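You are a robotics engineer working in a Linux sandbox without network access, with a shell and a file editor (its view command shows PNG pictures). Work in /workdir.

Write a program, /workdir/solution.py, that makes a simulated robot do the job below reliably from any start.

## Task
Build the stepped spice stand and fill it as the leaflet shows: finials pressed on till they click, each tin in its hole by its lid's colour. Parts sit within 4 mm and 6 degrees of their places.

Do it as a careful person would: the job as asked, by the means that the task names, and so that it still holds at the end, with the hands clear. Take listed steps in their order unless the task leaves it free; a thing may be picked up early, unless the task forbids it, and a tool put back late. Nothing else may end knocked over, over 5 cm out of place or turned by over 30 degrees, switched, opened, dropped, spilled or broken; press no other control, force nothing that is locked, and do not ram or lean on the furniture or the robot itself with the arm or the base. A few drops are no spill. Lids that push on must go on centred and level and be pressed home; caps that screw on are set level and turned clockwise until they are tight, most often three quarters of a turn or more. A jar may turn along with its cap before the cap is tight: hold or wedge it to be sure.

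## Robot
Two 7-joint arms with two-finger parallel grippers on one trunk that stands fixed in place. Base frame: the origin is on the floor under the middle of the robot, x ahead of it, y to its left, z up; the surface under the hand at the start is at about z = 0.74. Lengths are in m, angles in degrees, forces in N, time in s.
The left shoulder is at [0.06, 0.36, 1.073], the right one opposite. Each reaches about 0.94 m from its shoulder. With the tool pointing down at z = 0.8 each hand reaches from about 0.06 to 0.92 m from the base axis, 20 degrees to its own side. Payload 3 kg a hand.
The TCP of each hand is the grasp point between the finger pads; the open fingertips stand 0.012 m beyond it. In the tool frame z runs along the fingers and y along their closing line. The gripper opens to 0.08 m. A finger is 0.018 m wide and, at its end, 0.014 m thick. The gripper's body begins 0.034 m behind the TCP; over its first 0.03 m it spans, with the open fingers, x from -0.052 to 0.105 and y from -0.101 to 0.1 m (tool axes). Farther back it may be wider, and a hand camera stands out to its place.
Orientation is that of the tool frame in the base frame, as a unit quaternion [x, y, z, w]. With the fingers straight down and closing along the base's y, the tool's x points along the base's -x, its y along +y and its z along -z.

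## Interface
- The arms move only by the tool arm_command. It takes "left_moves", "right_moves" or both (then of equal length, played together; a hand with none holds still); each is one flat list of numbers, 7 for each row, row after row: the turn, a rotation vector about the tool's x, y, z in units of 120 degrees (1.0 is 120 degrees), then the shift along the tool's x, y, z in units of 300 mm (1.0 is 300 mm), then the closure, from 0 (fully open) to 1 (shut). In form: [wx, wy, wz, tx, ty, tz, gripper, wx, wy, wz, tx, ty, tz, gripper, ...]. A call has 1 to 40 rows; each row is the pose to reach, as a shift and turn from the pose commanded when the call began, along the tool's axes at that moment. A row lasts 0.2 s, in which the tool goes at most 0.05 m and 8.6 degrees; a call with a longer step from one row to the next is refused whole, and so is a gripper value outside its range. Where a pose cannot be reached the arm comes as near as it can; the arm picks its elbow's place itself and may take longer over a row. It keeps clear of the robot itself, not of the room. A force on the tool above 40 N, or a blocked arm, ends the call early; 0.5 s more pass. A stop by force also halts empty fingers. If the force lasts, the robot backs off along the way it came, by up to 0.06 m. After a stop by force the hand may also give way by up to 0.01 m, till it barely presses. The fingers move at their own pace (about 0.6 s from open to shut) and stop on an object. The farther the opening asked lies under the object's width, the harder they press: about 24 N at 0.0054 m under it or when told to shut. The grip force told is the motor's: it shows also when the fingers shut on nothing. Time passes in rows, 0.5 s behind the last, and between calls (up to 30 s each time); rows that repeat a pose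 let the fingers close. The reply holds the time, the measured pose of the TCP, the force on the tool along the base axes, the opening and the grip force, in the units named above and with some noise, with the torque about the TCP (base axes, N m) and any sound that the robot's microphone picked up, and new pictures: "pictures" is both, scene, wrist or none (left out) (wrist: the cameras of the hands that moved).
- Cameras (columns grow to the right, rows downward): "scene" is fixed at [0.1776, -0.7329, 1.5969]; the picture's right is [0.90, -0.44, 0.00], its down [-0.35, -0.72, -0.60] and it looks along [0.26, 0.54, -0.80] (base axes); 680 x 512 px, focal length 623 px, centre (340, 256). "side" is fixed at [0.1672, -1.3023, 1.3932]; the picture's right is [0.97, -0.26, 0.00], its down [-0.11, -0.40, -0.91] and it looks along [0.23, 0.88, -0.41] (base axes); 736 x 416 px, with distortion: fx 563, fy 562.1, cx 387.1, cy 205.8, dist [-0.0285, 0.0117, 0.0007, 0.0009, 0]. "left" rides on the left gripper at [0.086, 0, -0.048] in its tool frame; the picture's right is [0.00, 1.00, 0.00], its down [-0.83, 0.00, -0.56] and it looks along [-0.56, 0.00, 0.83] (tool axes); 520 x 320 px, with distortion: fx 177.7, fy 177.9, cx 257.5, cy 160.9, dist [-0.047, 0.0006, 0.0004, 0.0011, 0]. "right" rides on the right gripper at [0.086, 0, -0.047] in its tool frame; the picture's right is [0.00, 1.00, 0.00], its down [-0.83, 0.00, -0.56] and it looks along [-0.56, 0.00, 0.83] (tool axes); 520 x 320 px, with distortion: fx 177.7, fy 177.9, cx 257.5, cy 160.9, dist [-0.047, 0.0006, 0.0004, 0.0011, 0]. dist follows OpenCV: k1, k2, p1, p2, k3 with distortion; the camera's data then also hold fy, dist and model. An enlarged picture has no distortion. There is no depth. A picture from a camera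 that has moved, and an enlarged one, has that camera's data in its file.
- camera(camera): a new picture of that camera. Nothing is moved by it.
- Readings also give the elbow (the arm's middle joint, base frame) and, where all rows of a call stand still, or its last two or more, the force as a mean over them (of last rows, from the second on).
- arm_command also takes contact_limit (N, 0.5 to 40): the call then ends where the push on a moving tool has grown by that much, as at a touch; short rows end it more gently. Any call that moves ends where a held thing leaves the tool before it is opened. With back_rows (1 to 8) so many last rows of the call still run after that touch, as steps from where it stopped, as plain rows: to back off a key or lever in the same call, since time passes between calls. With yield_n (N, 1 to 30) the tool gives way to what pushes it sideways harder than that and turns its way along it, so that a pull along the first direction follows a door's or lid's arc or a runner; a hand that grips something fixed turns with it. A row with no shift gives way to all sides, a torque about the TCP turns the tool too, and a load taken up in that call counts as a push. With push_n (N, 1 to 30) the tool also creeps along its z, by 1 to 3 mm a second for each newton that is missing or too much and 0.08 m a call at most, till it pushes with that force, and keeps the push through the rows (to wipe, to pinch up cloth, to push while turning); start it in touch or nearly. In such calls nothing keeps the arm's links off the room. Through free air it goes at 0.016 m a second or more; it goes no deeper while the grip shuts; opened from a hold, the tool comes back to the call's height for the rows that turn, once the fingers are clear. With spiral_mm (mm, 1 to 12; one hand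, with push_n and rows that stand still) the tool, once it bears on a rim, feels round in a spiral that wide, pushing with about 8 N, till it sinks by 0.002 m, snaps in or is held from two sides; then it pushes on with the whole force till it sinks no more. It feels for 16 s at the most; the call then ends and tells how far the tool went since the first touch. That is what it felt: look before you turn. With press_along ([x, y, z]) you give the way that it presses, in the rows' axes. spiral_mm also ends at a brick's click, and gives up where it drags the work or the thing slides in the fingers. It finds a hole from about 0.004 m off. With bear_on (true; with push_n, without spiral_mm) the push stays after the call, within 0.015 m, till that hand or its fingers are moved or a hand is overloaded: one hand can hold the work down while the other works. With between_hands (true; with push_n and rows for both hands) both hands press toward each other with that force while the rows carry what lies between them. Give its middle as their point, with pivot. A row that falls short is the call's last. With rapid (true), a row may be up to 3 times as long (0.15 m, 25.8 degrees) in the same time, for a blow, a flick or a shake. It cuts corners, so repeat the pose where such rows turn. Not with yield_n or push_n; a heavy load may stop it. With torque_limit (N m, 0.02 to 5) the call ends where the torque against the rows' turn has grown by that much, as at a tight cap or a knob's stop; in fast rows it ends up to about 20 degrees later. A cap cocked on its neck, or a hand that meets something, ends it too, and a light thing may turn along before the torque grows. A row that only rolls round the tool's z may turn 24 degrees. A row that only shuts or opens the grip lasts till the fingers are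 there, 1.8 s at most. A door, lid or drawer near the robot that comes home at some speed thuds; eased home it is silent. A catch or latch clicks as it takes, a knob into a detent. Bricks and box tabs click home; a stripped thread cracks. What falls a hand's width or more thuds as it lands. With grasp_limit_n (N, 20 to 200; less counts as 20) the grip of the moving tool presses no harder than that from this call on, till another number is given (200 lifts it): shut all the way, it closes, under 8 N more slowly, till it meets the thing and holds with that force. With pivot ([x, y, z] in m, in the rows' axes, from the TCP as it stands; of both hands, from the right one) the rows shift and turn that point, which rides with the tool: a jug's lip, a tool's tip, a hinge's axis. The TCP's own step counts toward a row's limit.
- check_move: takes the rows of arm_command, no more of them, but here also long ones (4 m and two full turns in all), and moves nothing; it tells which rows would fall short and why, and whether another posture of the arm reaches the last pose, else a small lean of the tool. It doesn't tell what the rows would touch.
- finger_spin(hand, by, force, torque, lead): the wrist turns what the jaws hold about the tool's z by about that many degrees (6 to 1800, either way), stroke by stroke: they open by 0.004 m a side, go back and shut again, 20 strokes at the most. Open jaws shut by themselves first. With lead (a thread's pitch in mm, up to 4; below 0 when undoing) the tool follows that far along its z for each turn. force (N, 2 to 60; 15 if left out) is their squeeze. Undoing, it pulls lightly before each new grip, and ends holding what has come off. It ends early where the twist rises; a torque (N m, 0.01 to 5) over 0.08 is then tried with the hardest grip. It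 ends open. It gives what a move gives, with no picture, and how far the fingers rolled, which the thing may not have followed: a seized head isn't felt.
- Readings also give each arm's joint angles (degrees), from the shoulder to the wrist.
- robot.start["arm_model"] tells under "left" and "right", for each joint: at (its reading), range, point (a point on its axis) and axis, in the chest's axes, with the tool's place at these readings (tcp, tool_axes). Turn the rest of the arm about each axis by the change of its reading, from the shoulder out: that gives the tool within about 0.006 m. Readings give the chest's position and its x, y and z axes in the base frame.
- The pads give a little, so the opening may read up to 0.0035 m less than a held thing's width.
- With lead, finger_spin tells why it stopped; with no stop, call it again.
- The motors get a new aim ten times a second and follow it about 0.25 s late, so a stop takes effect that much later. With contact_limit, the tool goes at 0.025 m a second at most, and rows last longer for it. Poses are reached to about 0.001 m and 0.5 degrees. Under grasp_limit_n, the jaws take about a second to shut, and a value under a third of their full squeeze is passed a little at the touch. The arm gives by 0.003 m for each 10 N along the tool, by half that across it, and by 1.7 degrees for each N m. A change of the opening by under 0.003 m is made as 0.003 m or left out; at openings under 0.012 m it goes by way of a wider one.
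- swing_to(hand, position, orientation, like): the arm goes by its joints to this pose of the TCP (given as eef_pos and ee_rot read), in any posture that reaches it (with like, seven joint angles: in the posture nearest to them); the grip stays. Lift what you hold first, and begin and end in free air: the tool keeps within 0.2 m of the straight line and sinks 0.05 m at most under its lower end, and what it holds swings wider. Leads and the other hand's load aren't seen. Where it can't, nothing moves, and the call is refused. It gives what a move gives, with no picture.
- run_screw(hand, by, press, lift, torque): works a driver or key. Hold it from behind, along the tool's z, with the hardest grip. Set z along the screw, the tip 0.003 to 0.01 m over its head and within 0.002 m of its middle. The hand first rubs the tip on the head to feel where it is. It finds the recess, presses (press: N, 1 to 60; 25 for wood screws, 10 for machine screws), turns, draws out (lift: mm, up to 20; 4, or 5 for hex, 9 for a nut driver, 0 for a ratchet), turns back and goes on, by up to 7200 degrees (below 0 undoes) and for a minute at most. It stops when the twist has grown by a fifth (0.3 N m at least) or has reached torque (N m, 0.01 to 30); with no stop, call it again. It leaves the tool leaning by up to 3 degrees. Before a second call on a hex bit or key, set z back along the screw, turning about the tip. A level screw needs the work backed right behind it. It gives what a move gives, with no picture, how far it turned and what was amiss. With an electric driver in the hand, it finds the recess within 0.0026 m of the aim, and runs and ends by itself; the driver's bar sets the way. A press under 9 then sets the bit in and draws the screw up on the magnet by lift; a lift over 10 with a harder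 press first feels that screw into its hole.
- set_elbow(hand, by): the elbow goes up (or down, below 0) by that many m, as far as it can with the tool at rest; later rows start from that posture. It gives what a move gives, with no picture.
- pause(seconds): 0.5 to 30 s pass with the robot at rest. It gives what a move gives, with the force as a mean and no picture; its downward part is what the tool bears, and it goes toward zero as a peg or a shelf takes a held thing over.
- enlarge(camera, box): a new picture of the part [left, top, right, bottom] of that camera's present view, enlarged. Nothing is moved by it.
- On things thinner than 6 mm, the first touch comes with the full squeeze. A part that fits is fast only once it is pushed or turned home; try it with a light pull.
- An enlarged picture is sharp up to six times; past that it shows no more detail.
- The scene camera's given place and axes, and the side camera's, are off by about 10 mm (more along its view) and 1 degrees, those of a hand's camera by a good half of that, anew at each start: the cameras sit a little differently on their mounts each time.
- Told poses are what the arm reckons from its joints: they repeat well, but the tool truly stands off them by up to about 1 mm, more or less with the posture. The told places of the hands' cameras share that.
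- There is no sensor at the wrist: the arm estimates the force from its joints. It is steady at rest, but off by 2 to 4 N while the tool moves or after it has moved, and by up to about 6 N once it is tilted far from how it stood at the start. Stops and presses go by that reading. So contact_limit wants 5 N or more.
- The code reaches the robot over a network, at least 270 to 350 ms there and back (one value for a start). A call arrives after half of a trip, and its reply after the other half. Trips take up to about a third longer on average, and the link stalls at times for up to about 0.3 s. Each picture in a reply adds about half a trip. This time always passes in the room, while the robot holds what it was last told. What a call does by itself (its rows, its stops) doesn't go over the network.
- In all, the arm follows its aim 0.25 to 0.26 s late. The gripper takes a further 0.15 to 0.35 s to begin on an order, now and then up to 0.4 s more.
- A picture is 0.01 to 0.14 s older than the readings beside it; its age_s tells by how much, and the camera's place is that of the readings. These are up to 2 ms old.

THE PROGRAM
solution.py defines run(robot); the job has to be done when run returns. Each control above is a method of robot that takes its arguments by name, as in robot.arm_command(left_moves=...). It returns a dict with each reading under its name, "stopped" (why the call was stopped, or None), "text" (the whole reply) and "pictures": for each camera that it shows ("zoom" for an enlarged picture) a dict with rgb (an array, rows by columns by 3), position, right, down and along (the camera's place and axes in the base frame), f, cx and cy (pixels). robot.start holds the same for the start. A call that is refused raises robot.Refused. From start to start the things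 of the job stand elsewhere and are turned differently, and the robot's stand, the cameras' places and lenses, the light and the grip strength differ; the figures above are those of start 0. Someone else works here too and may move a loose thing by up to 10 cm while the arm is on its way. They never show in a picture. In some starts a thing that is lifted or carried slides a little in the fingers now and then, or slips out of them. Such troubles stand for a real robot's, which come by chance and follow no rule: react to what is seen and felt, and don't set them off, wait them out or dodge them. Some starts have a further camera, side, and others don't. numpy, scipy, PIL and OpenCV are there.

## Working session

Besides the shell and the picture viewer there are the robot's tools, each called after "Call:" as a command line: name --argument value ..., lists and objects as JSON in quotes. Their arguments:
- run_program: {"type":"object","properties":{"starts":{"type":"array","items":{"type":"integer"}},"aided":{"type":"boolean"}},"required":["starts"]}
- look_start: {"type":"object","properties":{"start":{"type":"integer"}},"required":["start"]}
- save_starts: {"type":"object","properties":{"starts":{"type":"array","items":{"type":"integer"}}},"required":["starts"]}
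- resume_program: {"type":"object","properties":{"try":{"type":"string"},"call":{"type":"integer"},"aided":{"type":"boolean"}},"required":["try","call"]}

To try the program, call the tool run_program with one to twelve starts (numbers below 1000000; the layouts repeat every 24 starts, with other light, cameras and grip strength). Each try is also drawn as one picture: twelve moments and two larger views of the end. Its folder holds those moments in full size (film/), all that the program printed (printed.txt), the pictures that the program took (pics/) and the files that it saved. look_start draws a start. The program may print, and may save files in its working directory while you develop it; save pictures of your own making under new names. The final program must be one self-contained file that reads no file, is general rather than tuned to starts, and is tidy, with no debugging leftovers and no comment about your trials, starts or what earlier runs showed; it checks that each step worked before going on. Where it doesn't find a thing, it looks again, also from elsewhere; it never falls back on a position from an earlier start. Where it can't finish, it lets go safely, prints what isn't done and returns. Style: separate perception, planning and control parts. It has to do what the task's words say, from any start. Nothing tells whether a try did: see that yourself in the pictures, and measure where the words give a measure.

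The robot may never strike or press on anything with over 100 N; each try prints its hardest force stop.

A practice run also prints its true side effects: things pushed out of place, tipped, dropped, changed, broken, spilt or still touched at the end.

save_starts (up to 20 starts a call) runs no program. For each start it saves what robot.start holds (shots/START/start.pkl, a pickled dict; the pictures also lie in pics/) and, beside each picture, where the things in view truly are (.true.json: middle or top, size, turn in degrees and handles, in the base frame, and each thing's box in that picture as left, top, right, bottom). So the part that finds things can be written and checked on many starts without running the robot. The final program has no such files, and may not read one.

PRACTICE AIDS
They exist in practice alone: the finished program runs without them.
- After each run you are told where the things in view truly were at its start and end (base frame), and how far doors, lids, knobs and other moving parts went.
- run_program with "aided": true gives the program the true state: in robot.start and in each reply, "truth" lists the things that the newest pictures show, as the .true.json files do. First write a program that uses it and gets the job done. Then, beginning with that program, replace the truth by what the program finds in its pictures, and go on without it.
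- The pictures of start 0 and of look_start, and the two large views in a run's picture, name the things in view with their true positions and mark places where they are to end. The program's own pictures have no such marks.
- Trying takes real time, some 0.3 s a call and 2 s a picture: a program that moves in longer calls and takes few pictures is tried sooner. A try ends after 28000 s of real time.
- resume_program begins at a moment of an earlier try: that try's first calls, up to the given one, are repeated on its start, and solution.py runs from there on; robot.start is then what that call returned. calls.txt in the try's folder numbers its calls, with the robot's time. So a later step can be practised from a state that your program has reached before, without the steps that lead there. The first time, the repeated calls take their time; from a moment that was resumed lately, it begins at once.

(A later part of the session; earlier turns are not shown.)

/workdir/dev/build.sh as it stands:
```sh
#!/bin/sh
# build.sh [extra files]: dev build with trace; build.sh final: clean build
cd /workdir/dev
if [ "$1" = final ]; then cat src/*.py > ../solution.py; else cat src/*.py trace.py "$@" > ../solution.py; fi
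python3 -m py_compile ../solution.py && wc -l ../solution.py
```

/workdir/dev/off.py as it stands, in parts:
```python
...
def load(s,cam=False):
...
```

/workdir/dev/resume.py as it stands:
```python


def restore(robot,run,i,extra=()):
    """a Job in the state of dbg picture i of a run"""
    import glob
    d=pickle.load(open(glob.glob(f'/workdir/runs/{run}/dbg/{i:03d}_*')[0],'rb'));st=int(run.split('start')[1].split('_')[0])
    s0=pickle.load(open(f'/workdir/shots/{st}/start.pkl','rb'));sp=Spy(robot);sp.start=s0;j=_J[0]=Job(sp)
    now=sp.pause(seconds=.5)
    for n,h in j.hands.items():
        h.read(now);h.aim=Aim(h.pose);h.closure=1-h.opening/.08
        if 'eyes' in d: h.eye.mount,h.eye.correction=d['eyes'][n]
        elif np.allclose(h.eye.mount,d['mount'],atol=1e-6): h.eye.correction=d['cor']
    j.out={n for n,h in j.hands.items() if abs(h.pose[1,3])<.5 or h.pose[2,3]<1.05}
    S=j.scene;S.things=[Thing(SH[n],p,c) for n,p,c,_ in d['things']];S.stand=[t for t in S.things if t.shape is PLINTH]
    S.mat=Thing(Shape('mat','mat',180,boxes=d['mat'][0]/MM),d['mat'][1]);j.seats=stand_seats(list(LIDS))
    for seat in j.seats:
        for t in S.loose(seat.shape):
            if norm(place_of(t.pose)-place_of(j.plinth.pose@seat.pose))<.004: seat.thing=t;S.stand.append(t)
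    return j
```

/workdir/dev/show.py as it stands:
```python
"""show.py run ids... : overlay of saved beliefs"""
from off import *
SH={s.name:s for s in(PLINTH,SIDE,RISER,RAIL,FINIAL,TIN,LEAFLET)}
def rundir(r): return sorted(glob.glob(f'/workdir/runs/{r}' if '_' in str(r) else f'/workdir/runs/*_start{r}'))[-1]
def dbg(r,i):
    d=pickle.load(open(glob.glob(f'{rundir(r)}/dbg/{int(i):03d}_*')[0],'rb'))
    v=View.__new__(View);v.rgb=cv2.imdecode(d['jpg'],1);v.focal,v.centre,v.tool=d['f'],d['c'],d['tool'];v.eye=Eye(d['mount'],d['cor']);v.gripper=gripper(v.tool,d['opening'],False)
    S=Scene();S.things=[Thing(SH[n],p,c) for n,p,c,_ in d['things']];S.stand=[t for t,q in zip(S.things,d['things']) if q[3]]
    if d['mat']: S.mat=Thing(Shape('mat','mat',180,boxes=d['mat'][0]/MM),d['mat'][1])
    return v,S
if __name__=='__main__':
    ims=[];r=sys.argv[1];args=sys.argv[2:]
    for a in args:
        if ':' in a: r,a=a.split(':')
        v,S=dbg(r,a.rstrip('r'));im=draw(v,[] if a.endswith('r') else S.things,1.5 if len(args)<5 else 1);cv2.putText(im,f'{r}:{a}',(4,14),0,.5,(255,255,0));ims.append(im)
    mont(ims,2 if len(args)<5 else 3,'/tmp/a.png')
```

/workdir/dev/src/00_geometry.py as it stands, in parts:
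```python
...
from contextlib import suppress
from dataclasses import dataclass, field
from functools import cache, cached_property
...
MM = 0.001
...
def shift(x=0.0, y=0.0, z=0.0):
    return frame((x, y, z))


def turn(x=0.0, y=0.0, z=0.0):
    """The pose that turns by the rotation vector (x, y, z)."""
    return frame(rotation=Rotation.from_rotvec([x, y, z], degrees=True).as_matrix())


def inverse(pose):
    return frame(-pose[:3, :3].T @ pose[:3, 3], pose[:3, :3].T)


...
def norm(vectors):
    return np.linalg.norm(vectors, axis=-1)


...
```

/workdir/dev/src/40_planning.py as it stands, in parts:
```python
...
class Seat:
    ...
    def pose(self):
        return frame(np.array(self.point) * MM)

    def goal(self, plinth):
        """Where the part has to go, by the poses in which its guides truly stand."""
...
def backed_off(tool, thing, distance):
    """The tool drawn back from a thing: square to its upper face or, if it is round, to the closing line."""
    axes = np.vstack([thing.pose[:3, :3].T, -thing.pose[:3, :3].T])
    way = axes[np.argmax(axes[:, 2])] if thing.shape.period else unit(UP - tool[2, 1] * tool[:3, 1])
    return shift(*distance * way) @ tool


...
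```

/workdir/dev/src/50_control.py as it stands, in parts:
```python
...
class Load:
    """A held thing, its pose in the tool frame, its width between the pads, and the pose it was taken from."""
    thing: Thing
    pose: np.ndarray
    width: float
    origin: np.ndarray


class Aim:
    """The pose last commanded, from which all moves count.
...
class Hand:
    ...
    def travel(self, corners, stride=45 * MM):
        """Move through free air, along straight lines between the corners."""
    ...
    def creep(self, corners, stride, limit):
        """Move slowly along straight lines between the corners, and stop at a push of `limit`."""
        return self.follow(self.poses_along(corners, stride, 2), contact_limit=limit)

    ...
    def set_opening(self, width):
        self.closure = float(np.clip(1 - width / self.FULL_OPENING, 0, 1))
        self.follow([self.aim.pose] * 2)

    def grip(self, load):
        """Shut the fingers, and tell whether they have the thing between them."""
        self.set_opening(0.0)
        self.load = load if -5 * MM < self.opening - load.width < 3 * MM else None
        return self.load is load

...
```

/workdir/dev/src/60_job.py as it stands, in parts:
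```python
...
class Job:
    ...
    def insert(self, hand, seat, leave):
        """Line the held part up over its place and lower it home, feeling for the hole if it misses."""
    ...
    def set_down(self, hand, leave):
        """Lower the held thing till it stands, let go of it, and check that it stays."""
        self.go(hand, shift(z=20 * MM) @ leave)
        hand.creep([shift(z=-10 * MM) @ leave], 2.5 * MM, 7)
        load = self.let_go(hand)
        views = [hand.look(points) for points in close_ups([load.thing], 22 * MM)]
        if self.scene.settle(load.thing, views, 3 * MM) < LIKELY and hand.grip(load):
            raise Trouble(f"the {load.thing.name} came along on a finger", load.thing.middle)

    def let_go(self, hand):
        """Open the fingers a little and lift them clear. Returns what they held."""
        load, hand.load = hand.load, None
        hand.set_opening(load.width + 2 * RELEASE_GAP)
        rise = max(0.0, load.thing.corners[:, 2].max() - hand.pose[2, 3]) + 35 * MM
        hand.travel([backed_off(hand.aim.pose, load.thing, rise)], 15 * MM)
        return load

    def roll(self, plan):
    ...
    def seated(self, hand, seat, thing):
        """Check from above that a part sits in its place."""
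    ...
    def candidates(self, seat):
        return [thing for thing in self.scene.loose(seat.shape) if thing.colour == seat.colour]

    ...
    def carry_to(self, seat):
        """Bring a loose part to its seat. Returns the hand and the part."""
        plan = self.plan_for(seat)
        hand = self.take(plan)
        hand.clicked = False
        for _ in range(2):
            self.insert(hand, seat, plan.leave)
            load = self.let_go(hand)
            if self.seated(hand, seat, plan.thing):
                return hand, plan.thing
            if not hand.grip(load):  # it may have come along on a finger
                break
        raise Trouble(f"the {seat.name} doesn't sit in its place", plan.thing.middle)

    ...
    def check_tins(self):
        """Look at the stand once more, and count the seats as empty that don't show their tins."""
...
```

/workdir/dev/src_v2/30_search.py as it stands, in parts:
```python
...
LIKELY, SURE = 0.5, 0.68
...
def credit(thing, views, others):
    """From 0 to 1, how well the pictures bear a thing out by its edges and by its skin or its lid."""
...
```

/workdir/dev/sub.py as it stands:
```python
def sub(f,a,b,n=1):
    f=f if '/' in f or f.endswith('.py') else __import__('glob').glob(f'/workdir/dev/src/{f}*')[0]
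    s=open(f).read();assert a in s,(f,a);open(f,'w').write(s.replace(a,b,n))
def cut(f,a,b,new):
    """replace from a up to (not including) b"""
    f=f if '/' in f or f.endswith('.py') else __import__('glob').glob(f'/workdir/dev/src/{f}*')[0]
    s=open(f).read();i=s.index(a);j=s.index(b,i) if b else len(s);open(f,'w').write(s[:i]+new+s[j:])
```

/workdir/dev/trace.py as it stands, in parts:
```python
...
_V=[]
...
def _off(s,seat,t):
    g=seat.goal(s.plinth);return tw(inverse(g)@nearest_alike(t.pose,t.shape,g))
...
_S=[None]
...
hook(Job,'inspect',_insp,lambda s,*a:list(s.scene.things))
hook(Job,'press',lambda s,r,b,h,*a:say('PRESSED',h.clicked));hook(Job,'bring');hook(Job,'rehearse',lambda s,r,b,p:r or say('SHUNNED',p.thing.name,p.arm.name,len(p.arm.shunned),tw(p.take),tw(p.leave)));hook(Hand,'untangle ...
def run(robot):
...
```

```bash
cd /workdir; cat runs/028_start29/trace.txt | sed -E 's/  +/ /g; s/ q \[[^]]*\]//' | grep -v sight | cut -c1-220
```

```text
 577.5 c1 pau r 1 [0 0 0] {'seconds': 0.5} -> [ 359.5 -560.3 1079.8] F [0.4, -1.0, -1.0] w 0.0422 0.0
 582.5 c2 arm l 20 [ 0.2 -0.3 48.9] {'contact_limit': 7} -> [ 488.1 -188. 867.5] F [0.5, -0.4, 0.5] w 0.035 27.0 stopped in row 20 (left hand): LIM
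 584.2 c3 arm l 2 [0. 0. 0.] -> [ 488. -187.9 867.2] F [0.1, -0.4, -0.3] w 0.046 0.0
 586.0 c4 arm l 5 [ -0.2 0. -54.7] -> [ 487.5 -187.1 922. ] F [1.0, 1.1, -0.2] w 0.0461 0.1
 586.0 c5 SEATED blue tin False [ 1.82 -1.21 0.97 0.41 0.41 -0. ] 0.31 #1 cpu 0
 588.4 c6 arm l 2 [0. 0. 0.] -> [ 487.5 -187.1 921.6] F [1.0, 1.1, 0.1] w 0.0353 28.3
 590.1 c7 arm l 4 [-0.2 0.9 -8.8] -> [ 488.8 -187.7 930.9] F [1.2, 0.6, 0.3] w 0.0353 28.0
 592.2 c9 arm l 3 [ 1.6 -0.4 20.1] -> [ 488.4 -186.5 910.7] F [0.6, -0.1, 0.4] w 0.0352 28.1
 597.9 c11 arm l 20 [ 0.3 -1.2 46.9] {'contact_limit': 7} -> [ 488.2 -186.7 867.3] F [1.0, 1.5, 3.0] w 0.0352 28.2 stopped in row 20 (left hand): LIM
 597.9 c11 INSERTED blue tin [-0.17 0.29 0.87 0.22 -0.06 0. ]
 599.3 c12 arm l 2 [0. 0. 0.] -> [ 488.1 -186.7 867.1] F [0.4, 1.6, 2.1] w 0.0481 0.0
 601.1 c13 arm l 5 [ -0.6 0. -54.7] -> [ 486.7 -186.4 921.7] F [1.5, -0.3, -1.6] w 0.0482 0.0
 601.1 c14 SEATED blue tin False [ 2.6 -1.56 0.95 0.32 0.24 -0. ] 0.28 #4 cpu 1
 603.5 c15 arm l 2 [0. 0. 0.] -> [ 486.6 -186.5 921.3] F [1.5, -0.3, -1.1] w 0.0354 28.0
 605.1 c16 arm l 4 [ 0.1 2.3 -8.6] -> [ 488.7 -185.9 930.3] F [1.3, -0.6, 0.3] w 0.035 28.1
 607.4 c18 arm l 3 [-0.2 -0.6 19.5] -> [ 488.3 -186.7 911. ] F [1.1, -1.2, 1.0] w 0.035 27.9
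 613.0 c20 arm l 20 [ 0.6 -0.5 46.6] {'contact_limit': 7} -> [ 488.4 -187.2 867.7] F [1.3, 1.3, 1.4] w 0.035 27.4 stopped in row 20 (left hand): LIM
 613.0 c20 INSERTED blue tin [-0.16 -0.29 0.88 0.12 0.07 0. ]
 614.6 c21 arm l 2 [0. 0. 0.] -> [ 488.1 -187.2 867.6] F [-0.5, 1.2, 1.9] w 0.0538 0.0
 616.5 c22 arm l 5 [ -0.8 0. -54.2] -> [ 488.2 -186.9 921.5] F [0.9, 0.3, -0.4] w 0.0541 0.1
 616.5 c23 SEATED blue tin False [ 0.3 -0.39 0.47 0.24 0.23 0. ] 0.06 #7 cpu 2
 618.7 c24 arm l 2 [0. 0. 0.] -> [ 488. -186.9 922.2] F [1.7, 0.1, -0.5] w 0.0352 27.9
 620.4 c25 arm l 4 [-0. 0.7 -9.4] -> [ 488.4 -186.8 931.2] F [1.7, 0.7, -0.8] w 0.0352 28.1
 622.5 c27 arm l 3 [ 0.6 -0.1 20.4] -> [ 488.8 -186.2 910.6] F [1.9, 0.0, 0.2] w 0.0352 28.3
 628.1 c29 arm l 20 [ 0.3 -0.7 46.6] {'contact_limit': 7} -> [ 489. -187.5 867.4] F [0.0, 1.6, 6.2] w 0.0352 27.8
 629.1 c30 arm l 1 [ 0. -0.1 2.4] {'contact_limit': 7} -> [ 488.9 -188.1 867.1] F [-0.3, 2.0, 9.7] w 0.035 27.9
 629.1 c30 INSERTED blue tin [ 0.37 -0.74 0.52 0.32 -0.25 0. ]
 631.2 c31 arm l 2 [0. 0. 0.] -> [ 488.4 -187.9 867. ] F [-0.7, 0.6, 0.8] w 0.0638 0.1
 633.0 c32 arm l 5 [ -1.1 0. -54.2] -> [ 487.9 -186.6 916.3] F [0.9, -0.1, -2.2] w 0.0641 0.0
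 633.0 c33 SEATED blue tin False [-0.53 -0.97 0.69 0.1 -0.15 -0. ] 0.08 #10 cpu 2
 635.8 c34 arm l 2 [0. 0. 0.] -> [ 487.8 -186.9 915.6] F [2.6, 1.0, -0.1] w 0.0352 27.9
 637.6 c35 arm l 4 [ -0.8 1.6 -14.6] -> [ 488.4 -187.5 931. ] F [1.9, 0.0, -0.8] w 0.0352 27.7
 639.7 c37 arm l 3 [ 0.3 -0.4 20.2] -> [ 488.4 -187.9 910.1] F [1.0, -0.6, -0.4] w 0.035 28.0
 645.2 c39 arm l 20 [ 0.1 -0.3 47. ] {'contact_limit': 7} -> [ 489. -188.9 867.7] F [1.5, 0.1, 1.3] w 0.035 27.7 stopped in row 20 (left hand): LIM
 645.2 c39 INSERTED blue tin [ 0.17 -0.61 1.65 -0.08 0.28 0. ]
```

```bash
cd /workdir/dev; python3 show.py 028_start29 1r 4r 7r 10r; tail -32 ../runs/021_start29/calls.txt | head -3; W=300 ./tr 021_start29 "TAKE blue" 6
```

```text
318 684.3 s arm_command
319 684.8 s enlarge
320 687.7 s arm_command
 556.3 c268 TAKE blue tin left 1.5 [0. 0. 59.] at [390.12 202.63 792.45] lean 0 -75 -107
 561.2 c269 arm l 12 [336.3 -110.3 53.5] -> [390.8 202.7 863.] F [0.7, -0.4, 0.4] w 0.0482 0.1
 565.4 c271 arm l 11 [0.1 -0.4 52.3] {'contact_limit': 10} -> [390.3 202.7 811.1] F [1.8, 0.7, 1.4] w 0.0482 0.1
 567.8 c272 arm l 2 [0. 0. 0.] -> [390.2 202.8 810.6] F [1.9, 0.5, 0.8] w 0.0352 27.7
 567.8 c272 TOOK blue tin moved [0.32 0.27 -0.8 -0.14 -0. -0.01] cr 0.84 [-0.15 0.38 4.58] #99
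 572.9 c273 arm l 20 [-402.1 -6.4 -119.1] -> [488.4 -187.1 929.1] F [1.9, -0.9, -0.1] w 0.035 27.2
```

View /tmp/a.png

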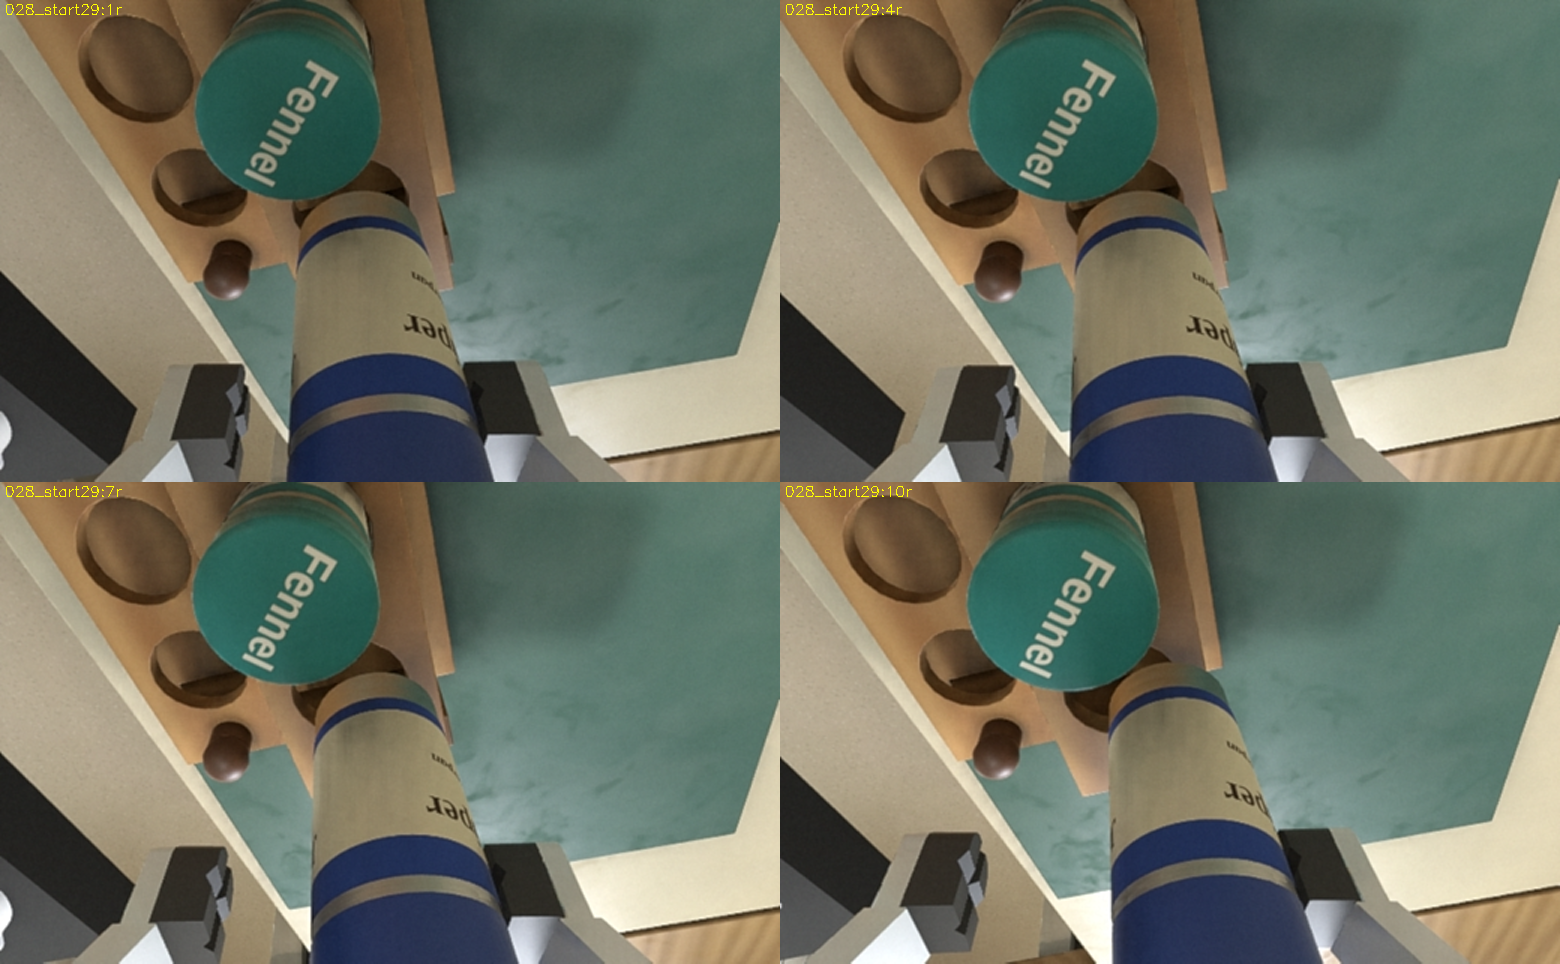

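```bash
cd /workdir/dev; cat > /tmp/x1.py <<'E'

def run(robot):
    j=restore(robot,'021_start29',101);h=j.hands['left'];h.closure=1.0
    seat=[s for s in j.seats if s.colour=='blue'][0];t=j.candidates(seat)[0];_S[0]=seat
    h.load=Load(t,inverse(h.pose)@t.pose,.0366,t.pose);leave=shift(z=seat.goal(j.plinth)[2,3]-t.pose[2,3])@h.pose
    h.creep([shift(z=-.005)@leave],.0025,7)
    for name,step in (('down3',shift(z=.003)),('down8',shift(z=.008)),('turn',turn(z=20)),('side',shift(x=.008))):
        load,h.load=h.load,None
        h.set_opening(.0366+.006);p=h.aim.pose
        h.creep([p@step],.002,10);h.travel([shift(z=.055)@p],.015)
        if j.seated(h,seat,t): print('seated',name);seat.thing=t;j.scene.stand.append(t);break
        print('regrip',h.grip(load));j.insert(h,seat,leave)
E
./build.sh resume.py /tmp/x1.py
```

```text
1944 ../solution.py
```

Call:
resume_program --try "021_start29" --call 276

```text
start 29: the program ran to its end; ended at 656 s after 44 calls; force stops 0; side effects: sr juniper is still touched; picture: runs/029_start29/film.png
truly, at the start (base frame, m): rack plinth middle [0.459, -0.086, 0.769], turned -92.0 degrees; stepped side middle [0.442, -0.285, 0.799], turned -92.0 degrees; stepped side middle [0.441, -0.335, 0.799], turned -92.0 degrees; riser block middle [0.537, -0.458, 0.769], turned 158.0 degrees; holed rail middle [0.591, -0.09, 0.756], turned -92.0 degrees; holed rail middle [0.677, -0.093, 0.756], turned -92.0 degrees; basil tin middle [0.616, 0.122, 0.792], turned -107.0 degrees; caraway tin middle [0.471, 0.287, 0.758], turned 53.0 degrees; chilli tin middle [0.554, 0.291, 0.758], turned 179.0 degrees; fennel tin middle [0.684, 0.12, 0.792], turned -107.0 degrees; juniper tin middle [0.39, 0.202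, 0.792], turned 132.0 degrees; mace tin middle [0.542, 0.112, 0.792], turned -133.0 degrees; mustard tin middle [0.684, 0.196, 0.792], turned 55.0 degrees; nigella tin middle [0.372, 0.133, 0.792], turned 160.0 degrees; sesame tin middle [0.618, 0.189, 0.792], turned -73.0 degrees; sumac tin middle [0.461, 0.12, 0.792], turned -12.0 degrees
truly, at the end (base frame, m): rack plinth middle [0.461, -0.084, 0.769], turned -92.0 degrees; stepped side middle [0.458, -0.22, 0.807], turned -92.0 degrees; stepped side middle [0.466, 0.054, 0.807], turned -92.0 degrees; riser block middle [0.493, -0.084, 0.789], turned -92.0 degrees; holed rail middle [0.493, -0.084, 0.841], turned 88.0 degrees; holed rail middle [0.431, -0.082, 0.806], turned -92.0 degrees; basil tin middle [0.497, 0.019, 0.847], turned -138.0 degrees; caraway tin middle [0.494, -0.032, 0.847], turned -120.0 degrees; chilli tin middle [0.493, -0.083, 0.847], turned 11.0 degrees; fennel tin middle [0.492, -0.134, 0.847], turned -138.0 degrees; juniper tin middle [0.491, -0.186, 0.847], turned 100.0 degrees; mace tin middle [0.542, 0.112, 0.792], turned -133.0 degrees; mustard tin middle [0.684, 0.196, 0.792], turned 55.0 degrees; nigella tin middle [0.372, 0.133, 0.792], turned 160.0 degrees; sesame tin middle [0.618, 0.189, 0.792], turned -73.0 degrees; sumac tin middle [0.461, 0.12, 0.792], turned -12.0 degrees
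regrip True
regrip True
regrip True
regrip True
```

```bash
cd /workdir; cat runs/029_start29/trace.txt | sed -E 's/  +/ /g; s/ q \[[^]]*\]//' | grep -v sight | cut -c1-200
```

```text
 577.5 c1 pau r 1 [0 0 0] {'seconds': 0.5} -> [ 359.5 -560.3 1079.8] F [0.4, -1.0, -1.0] w 0.0422 0.0
 582.5 c2 arm l 20 [ 0.2 -0.3 48.9] {'contact_limit': 7} -> [ 488.2 -187.9 867.5] F [0.3, -0.2, 1.0] w 0.035 27.0 stopped in row 20 (left hand): LIM
 584.2 c3 arm l 2 [0. 0. 0.] -> [ 487.7 -187.6 867.3] F [1.0, 0.5, 0.3] w 0.042 0.0
 585.4 c4 arm l 2 [0. 0. 3.] {'contact_limit': 10} -> [ 488.1 -188.1 867.1] F [0.3, 0.3, 6.5] w 0.042 0.0
 587.2 c5 arm l 5 [ -0.2 0.5 -58. ] -> [ 487.6 -187.7 922.3] F [1.7, 0.1, -0.4] w 0.0421 0.1
 587.2 c6 SEATED blue tin False [-0.32 -1.35 0.81 0.56 0.3 -0. ] 0.2 #1 cpu 1
 589.8 c7 arm l 2 [0. 0. 0.] -> [ 487.6 -187.7 921.8] F [1.7, 0.0, -0.1] w 0.0353 27.9
 591.5 c8 arm l 4 [ 0.3 0.4 -8.5] -> [ 488.5 -186.8 930.6] F [0.6, 0.8, 0.8] w 0.0353 28.6
 593.7 c10 arm l 3 [ 1. 0.1 20.1] -> [ 489. -186.6 910.8] F [0.3, 0.1, 0.5] w 0.0353 27.7
 599.1 c12 arm l 20 [ 0.7 -1.7 46.8] {'contact_limit': 7} -> [ 489.1 -187. 867.1] F [2.0, 0.2, 6.3] w 0.0352 28.0
 600.5 c13 arm l 1 [ 0. -0.1 2.4] {'contact_limit': 7} -> [ 489.4 -187.4 867.1] F [1.3, 0.6, 2.4] w 0.0352 27.8 stopped in row 1 (left hand): LIM
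 600.5 c13 INSERTED blue tin [ 0.62 -0.76 0.68 -0.04 0.08 0. ]
 602.0 c14 arm l 2 [0. 0. 0.] -> [ 488.6 -187. 866.7] F [-0.6, -0.2, 1.2] w 0.0421 0.1
 604.2 c15 arm l 5 [0. 0. 8.] {'contact_limit': 10} -> [ 489.9 -188.1 866.2] F [1.1, 0.8, 1.1] w 0.0422 0.0 stopped in row 5 (left hand): LIM
 606.0 c16 arm l 5 [ -0.6 1.6 -55.9] -> [ 488.7 -186.5 921.1] F [0.9, 0.3, -1.1] w 0.0422 0.1
 606.0 c17 SEATED blue tin False [ 2.16 -0.99 0.47 0.27 0.08 -0. ] 0.36 #4 cpu 1
 608.9 c18 arm l 2 [0. 0. 0.] -> [ 488.6 -186.4 920.7] F [0.9, 0.2, -0.4] w 0.0353 28.0
 610.6 c19 arm l 4 [-0.4 0.1 -9.3] -> [ 488.4 -186.5 931.2] F [0.4, 0.8, 0.4] w 0.0353 27.6
 612.7 c21 arm l 3 [ 0.3 -0.4 20.4] -> [ 488.6 -186.4 910.5] F [1.6, 0.9, 0.4] w 0.0353 28.4
 618.5 c23 arm l 20 [ 0.2 -1.6 46.5] {'contact_limit': 7} -> [ 488.4 -187. 867.3] F [0.1, 0.2, 1.9] w 0.0352 28.1 stopped in row 20 (left hand): LIM
 618.5 c23 INSERTED blue tin [ 0.03 0.13 0.77 -0.03 -0.11 0. ]
 620.0 c24 arm l 2 [0. 0. 0.] -> [ 488.3 -187.1 867.1] F [-0.2, 0.5, 1.5] w 0.0422 0.1
 623.0 c25 arm l 11 [0. 0. 0.] {'contact_limit': 10} -> [ 487.9 -187.1 866.7] F [0.7, -0.4, 2.0] w 0.0421 0.1
 624.9 c26 arm l 5 [ -0.2 2.3 -54.9] -> [ 488.9 -186.9 921.7] F [1.3, -0.6, -0.3] w 0.0422 0.0
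 624.9 c27 SEATED blue tin False [ 2.88 -1.45 0.63 0.32 -0.06 -0. ] 0.32 #7 cpu 2
 627.7 c28 arm l 2 [0. 0. 0.] -> [ 488.8 -187. 922.2] F [0.4, -0.4, 0.2] w 0.0353 27.8
 629.3 c29 arm l 4 [-0.3 0.1 -8.7] -> [ 488.1 -186.9 931. ] F [0.9, -0.5, 0.2] w 0.0353 27.4
 631.5 c31 arm l 3 [ 0.3 -0.5 20.4] -> [ 487.8 -187.4 910.8] F [0.4, -0.4, 0.4] w 0.0352 27.7
 637.3 c33 arm l 20 [ 1.1 -1.2 46.6] {'contact_limit': 7} -> [ 489.3 -187.2 867.5] F [0.9, -0.9, 2.0] w 0.0352 28.1 stopped in row 20 (left hand): LIM
 637.3 c33 INSERTED blue tin [0.52 0.06 0.98 0.26 0.26 0. ]
 639.0 c34 arm l 2 [0. 0. 0.] -> [ 489. -187.1 867. ] F [1.6, 0.1, 0.5] w 0.0421 0.0
 640.8 c35 arm l 5 [8. 0. 0.] {'contact_limit': 10} -> [ 490.1 -181.7 867.6] F [0.7, -5.3, 0.5] w 0.0422 0.3
 642.6 c36 arm l 5 [ -9. 1.5 -55. ] -> [ 488.3 -186.8 921.7] F [1.9, -0.3, -1.2] w 0.0422 0.0
 642.6 c37 SEATED blue tin False [ 0.17 -3.33 0.97 0.28 0. -0. ] 0.22 #10 cpu 2
 645.5 c38 arm l 2 [0. 0. 0.] -> [ 488.3 -186.7 921.7] F [1.7, 0.7, 0.1] w 0.0354 27.6
 647.1 c39 arm l 4 [ 2.4 1.4 -8.6] -> [ 490.4 -184.9 930.6] F [1.3, 0.4, -0.8] w 0.0353 28.0
 649.3 c41 arm l 3 [ 0.8 -0.9 20.1] -> [ 490.2 -184.6 910.5] F [0.9, -0.7, 1.7] w 0.0353 28.0
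 654.9 c43 arm l 20 [ 0.7 -1.6 46.8] {'contact_limit': 7} -> [ 490.4 -185. 867.2] F [-0.2, 2.5, 5.3] w 0.0353 26.9
 655.9 c44 arm l 1 [ 0. -0.1 2.4] {'contact_limit': 7} -> [ 490.3 -185.6 866.9] F [-1.2, 2.5, 9.4] w 0.0353 27.6
 655.9 c44 INSERTED blue tin [ 0.09 -0.81 0.7 0.11 -0.1 0. ]
```

```bash
cd /workdir/dev; python3 - <<'E'
from sub import *
sub('/tmp/x1.py',"(('down3',shift(z=.003)),('down8',shift(z=.008)),('turn',turn(z=20)),('side',shift(x=.008))):","(('down20',shift(z=.016)),('down30',shift(z=.022)),('pitch',turn(y=15)),('roll',turn(x=12)),('roll-',turn(x=-12))):")
sub('/tmp/x1.py',"h.creep([p@step],.002,10);","h.creep([p@step],.002,20 if name=='down20' else 32);")
E
./build.sh resume.py /tmp/x1.py
```

```text
1944 ../solution.py
```

Call:
resume_program --try "021_start29" --call 276

```text
start 29: the program ran to its end; ended at 589 s after 6 calls; force stops 0; side effects: none; picture: runs/030_start29/film.png
truly, at the start (base frame, m): rack plinth middle [0.459, -0.086, 0.769], turned -92.0 degrees; stepped side middle [0.442, -0.285, 0.799], turned -92.0 degrees; stepped side middle [0.441, -0.335, 0.799], turned -92.0 degrees; riser block middle [0.537, -0.458, 0.769], turned 158.0 degrees; holed rail middle [0.591, -0.09, 0.756], turned -92.0 degrees; holed rail middle [0.677, -0.093, 0.756], turned -92.0 degrees; basil tin middle [0.616, 0.122, 0.792], turned -107.0 degrees; caraway tin middle [0.471, 0.287, 0.758], turned 53.0 degrees; chilli tin middle [0.554, 0.291, 0.758], turned 179.0 degrees; fennel tin middle [0.684, 0.12, 0.792], turned -107.0 degrees; juniper tin middle [0.39, 0.202, 0.792], turned 132.0 degrees; mace tin middle [0.542, 0.112, 0.792], turned -133.0 degrees; mustard tin middle [0.684, 0.196, 0.792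], turned 55.0 degrees; nigella tin middle [0.372, 0.133, 0.792], turned 160.0 degrees; sesame tin middle [0.618, 0.189, 0.792], turned -73.0 degrees; sumac tin middle [0.461, 0.12, 0.792], turned -12.0 degrees
truly, at the end (base frame, m): rack plinth middle [0.46, -0.085, 0.769], turned -92.0 degrees; stepped side middle [0.456, -0.222, 0.807], turned -92.0 degrees; stepped side middle [0.466, 0.052, 0.807], turned -92.0 degrees; riser block middle [0.492, -0.086, 0.789], turned -92.0 degrees; holed rail middle [0.492, -0.086, 0.841], turned 88.0 degrees; holed rail middle [0.43, -0.084, 0.806], turned -92.0 degrees; basil tin middle [0.496, 0.016, 0.847], turned -139.0 degrees; caraway tin middle [0.494, -0.035, 0.847], turned -121.0 degrees; chilli tin middle [0.492, -0.086, 0.847], turned 11.0 degrees; fennel tin middle [0.491, -0.136, 0.847], turned -138.0 degrees; juniper tin middle [0.488, -0.188, 0.847], turned 101.0 degrees; mace tin middle [0.542, 0.112, 0.792], turned -133.0 degrees; mustard tin middle [0.684, 0.196, 0.792], turned 55.0 degrees; nigella tin middle [0.372, 0.133, 0.792], turned 160.0 degrees; sesame tin middle [0.618, 0.189, 0.792], turned -73.0 degrees; sumac tin middle [0.461, 0.12, 0.792], turned -12.0 degrees
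seated down20
```

```bash
cd /workdir; cat runs/030_start29/trace.txt | sed -E 's/  +/ /g; s/ q \[[^]]*\]//' | grep -B3 SEATED | cut -c1-200
```

```text
 584.2 c3 arm l 2 [0. 0. 0.] -> [ 487.7 -187.6 867.3] F [1.0, 0.5, 0.3] w 0.042 0.0
 586.6 c4 arm l 8 [ 0. 0. 16.] {'contact_limit': 20} -> [ 488.3 -188.2 858.4] F [2.3, 0.7, 3.1] w 0.042 0.0 stopped in row 8 (left hand): LIM
 588.6 c5 arm l 6 [ 0.2 0.4 -64.1] -> [ 487.7 -187.1 921.9] F [1.5, 0.4, -0.4] w 0.0421 0.1
 588.6 c6 SEATED blue tin True [-0.24 0.95 0.48 0.6 -0.19 -0. ] 0.86 #1 cpu 1
```

```bash
cd /workdir/dev; python3 - <<'E'
from sub import *
sub('00','import dataclass, field','import dataclass, field, replace')
sub('50','''    origin: np.ndarray

''','''    origin: np.ndarray
    clings: bool = False

''')
sub('60','< LIKELY and hand.grip(load):','< LIKELY and hand.grip(replace(load, clings=True)):')
sub('60','if not hand.grip(load):  # it may','if not hand.grip(replace(load, clings=True)):  # it may')
sub('60','''        hand.travel([backed_off(hand.aim.pose, load.thing, rise)], 15 * MM)
        return load
''','''        clear = backed_off(hand.aim.pose, load.thing, rise)
        if load.clings:  # strip it off the finger, against what it stands on
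            hand.creep([shift(z=-16 * MM) @ hand.aim.pose], 2 * MM, 20)
        hand.travel([clear], 15 * MM)
        return load
''')
sub('trace.py',"[round(credit(x.thing,_V[-3:],s.scene.things),2) for x in s.seats[5:] if x.thing],[round(norm(_off(s,x,x.thing)[:3]),1) for x in s.seats[9:] if x.thing]","np.array([credit(x.thing,_V[-3:],s.scene.things) for x in s.seats[9:] if x.thing]),np.array([norm(_off(s,x,x.thing)[:3]) for x in s.seats[9:] if x.thing]).round(1)")
E
./build.sh
```

```text
1917 ../solution.py
```

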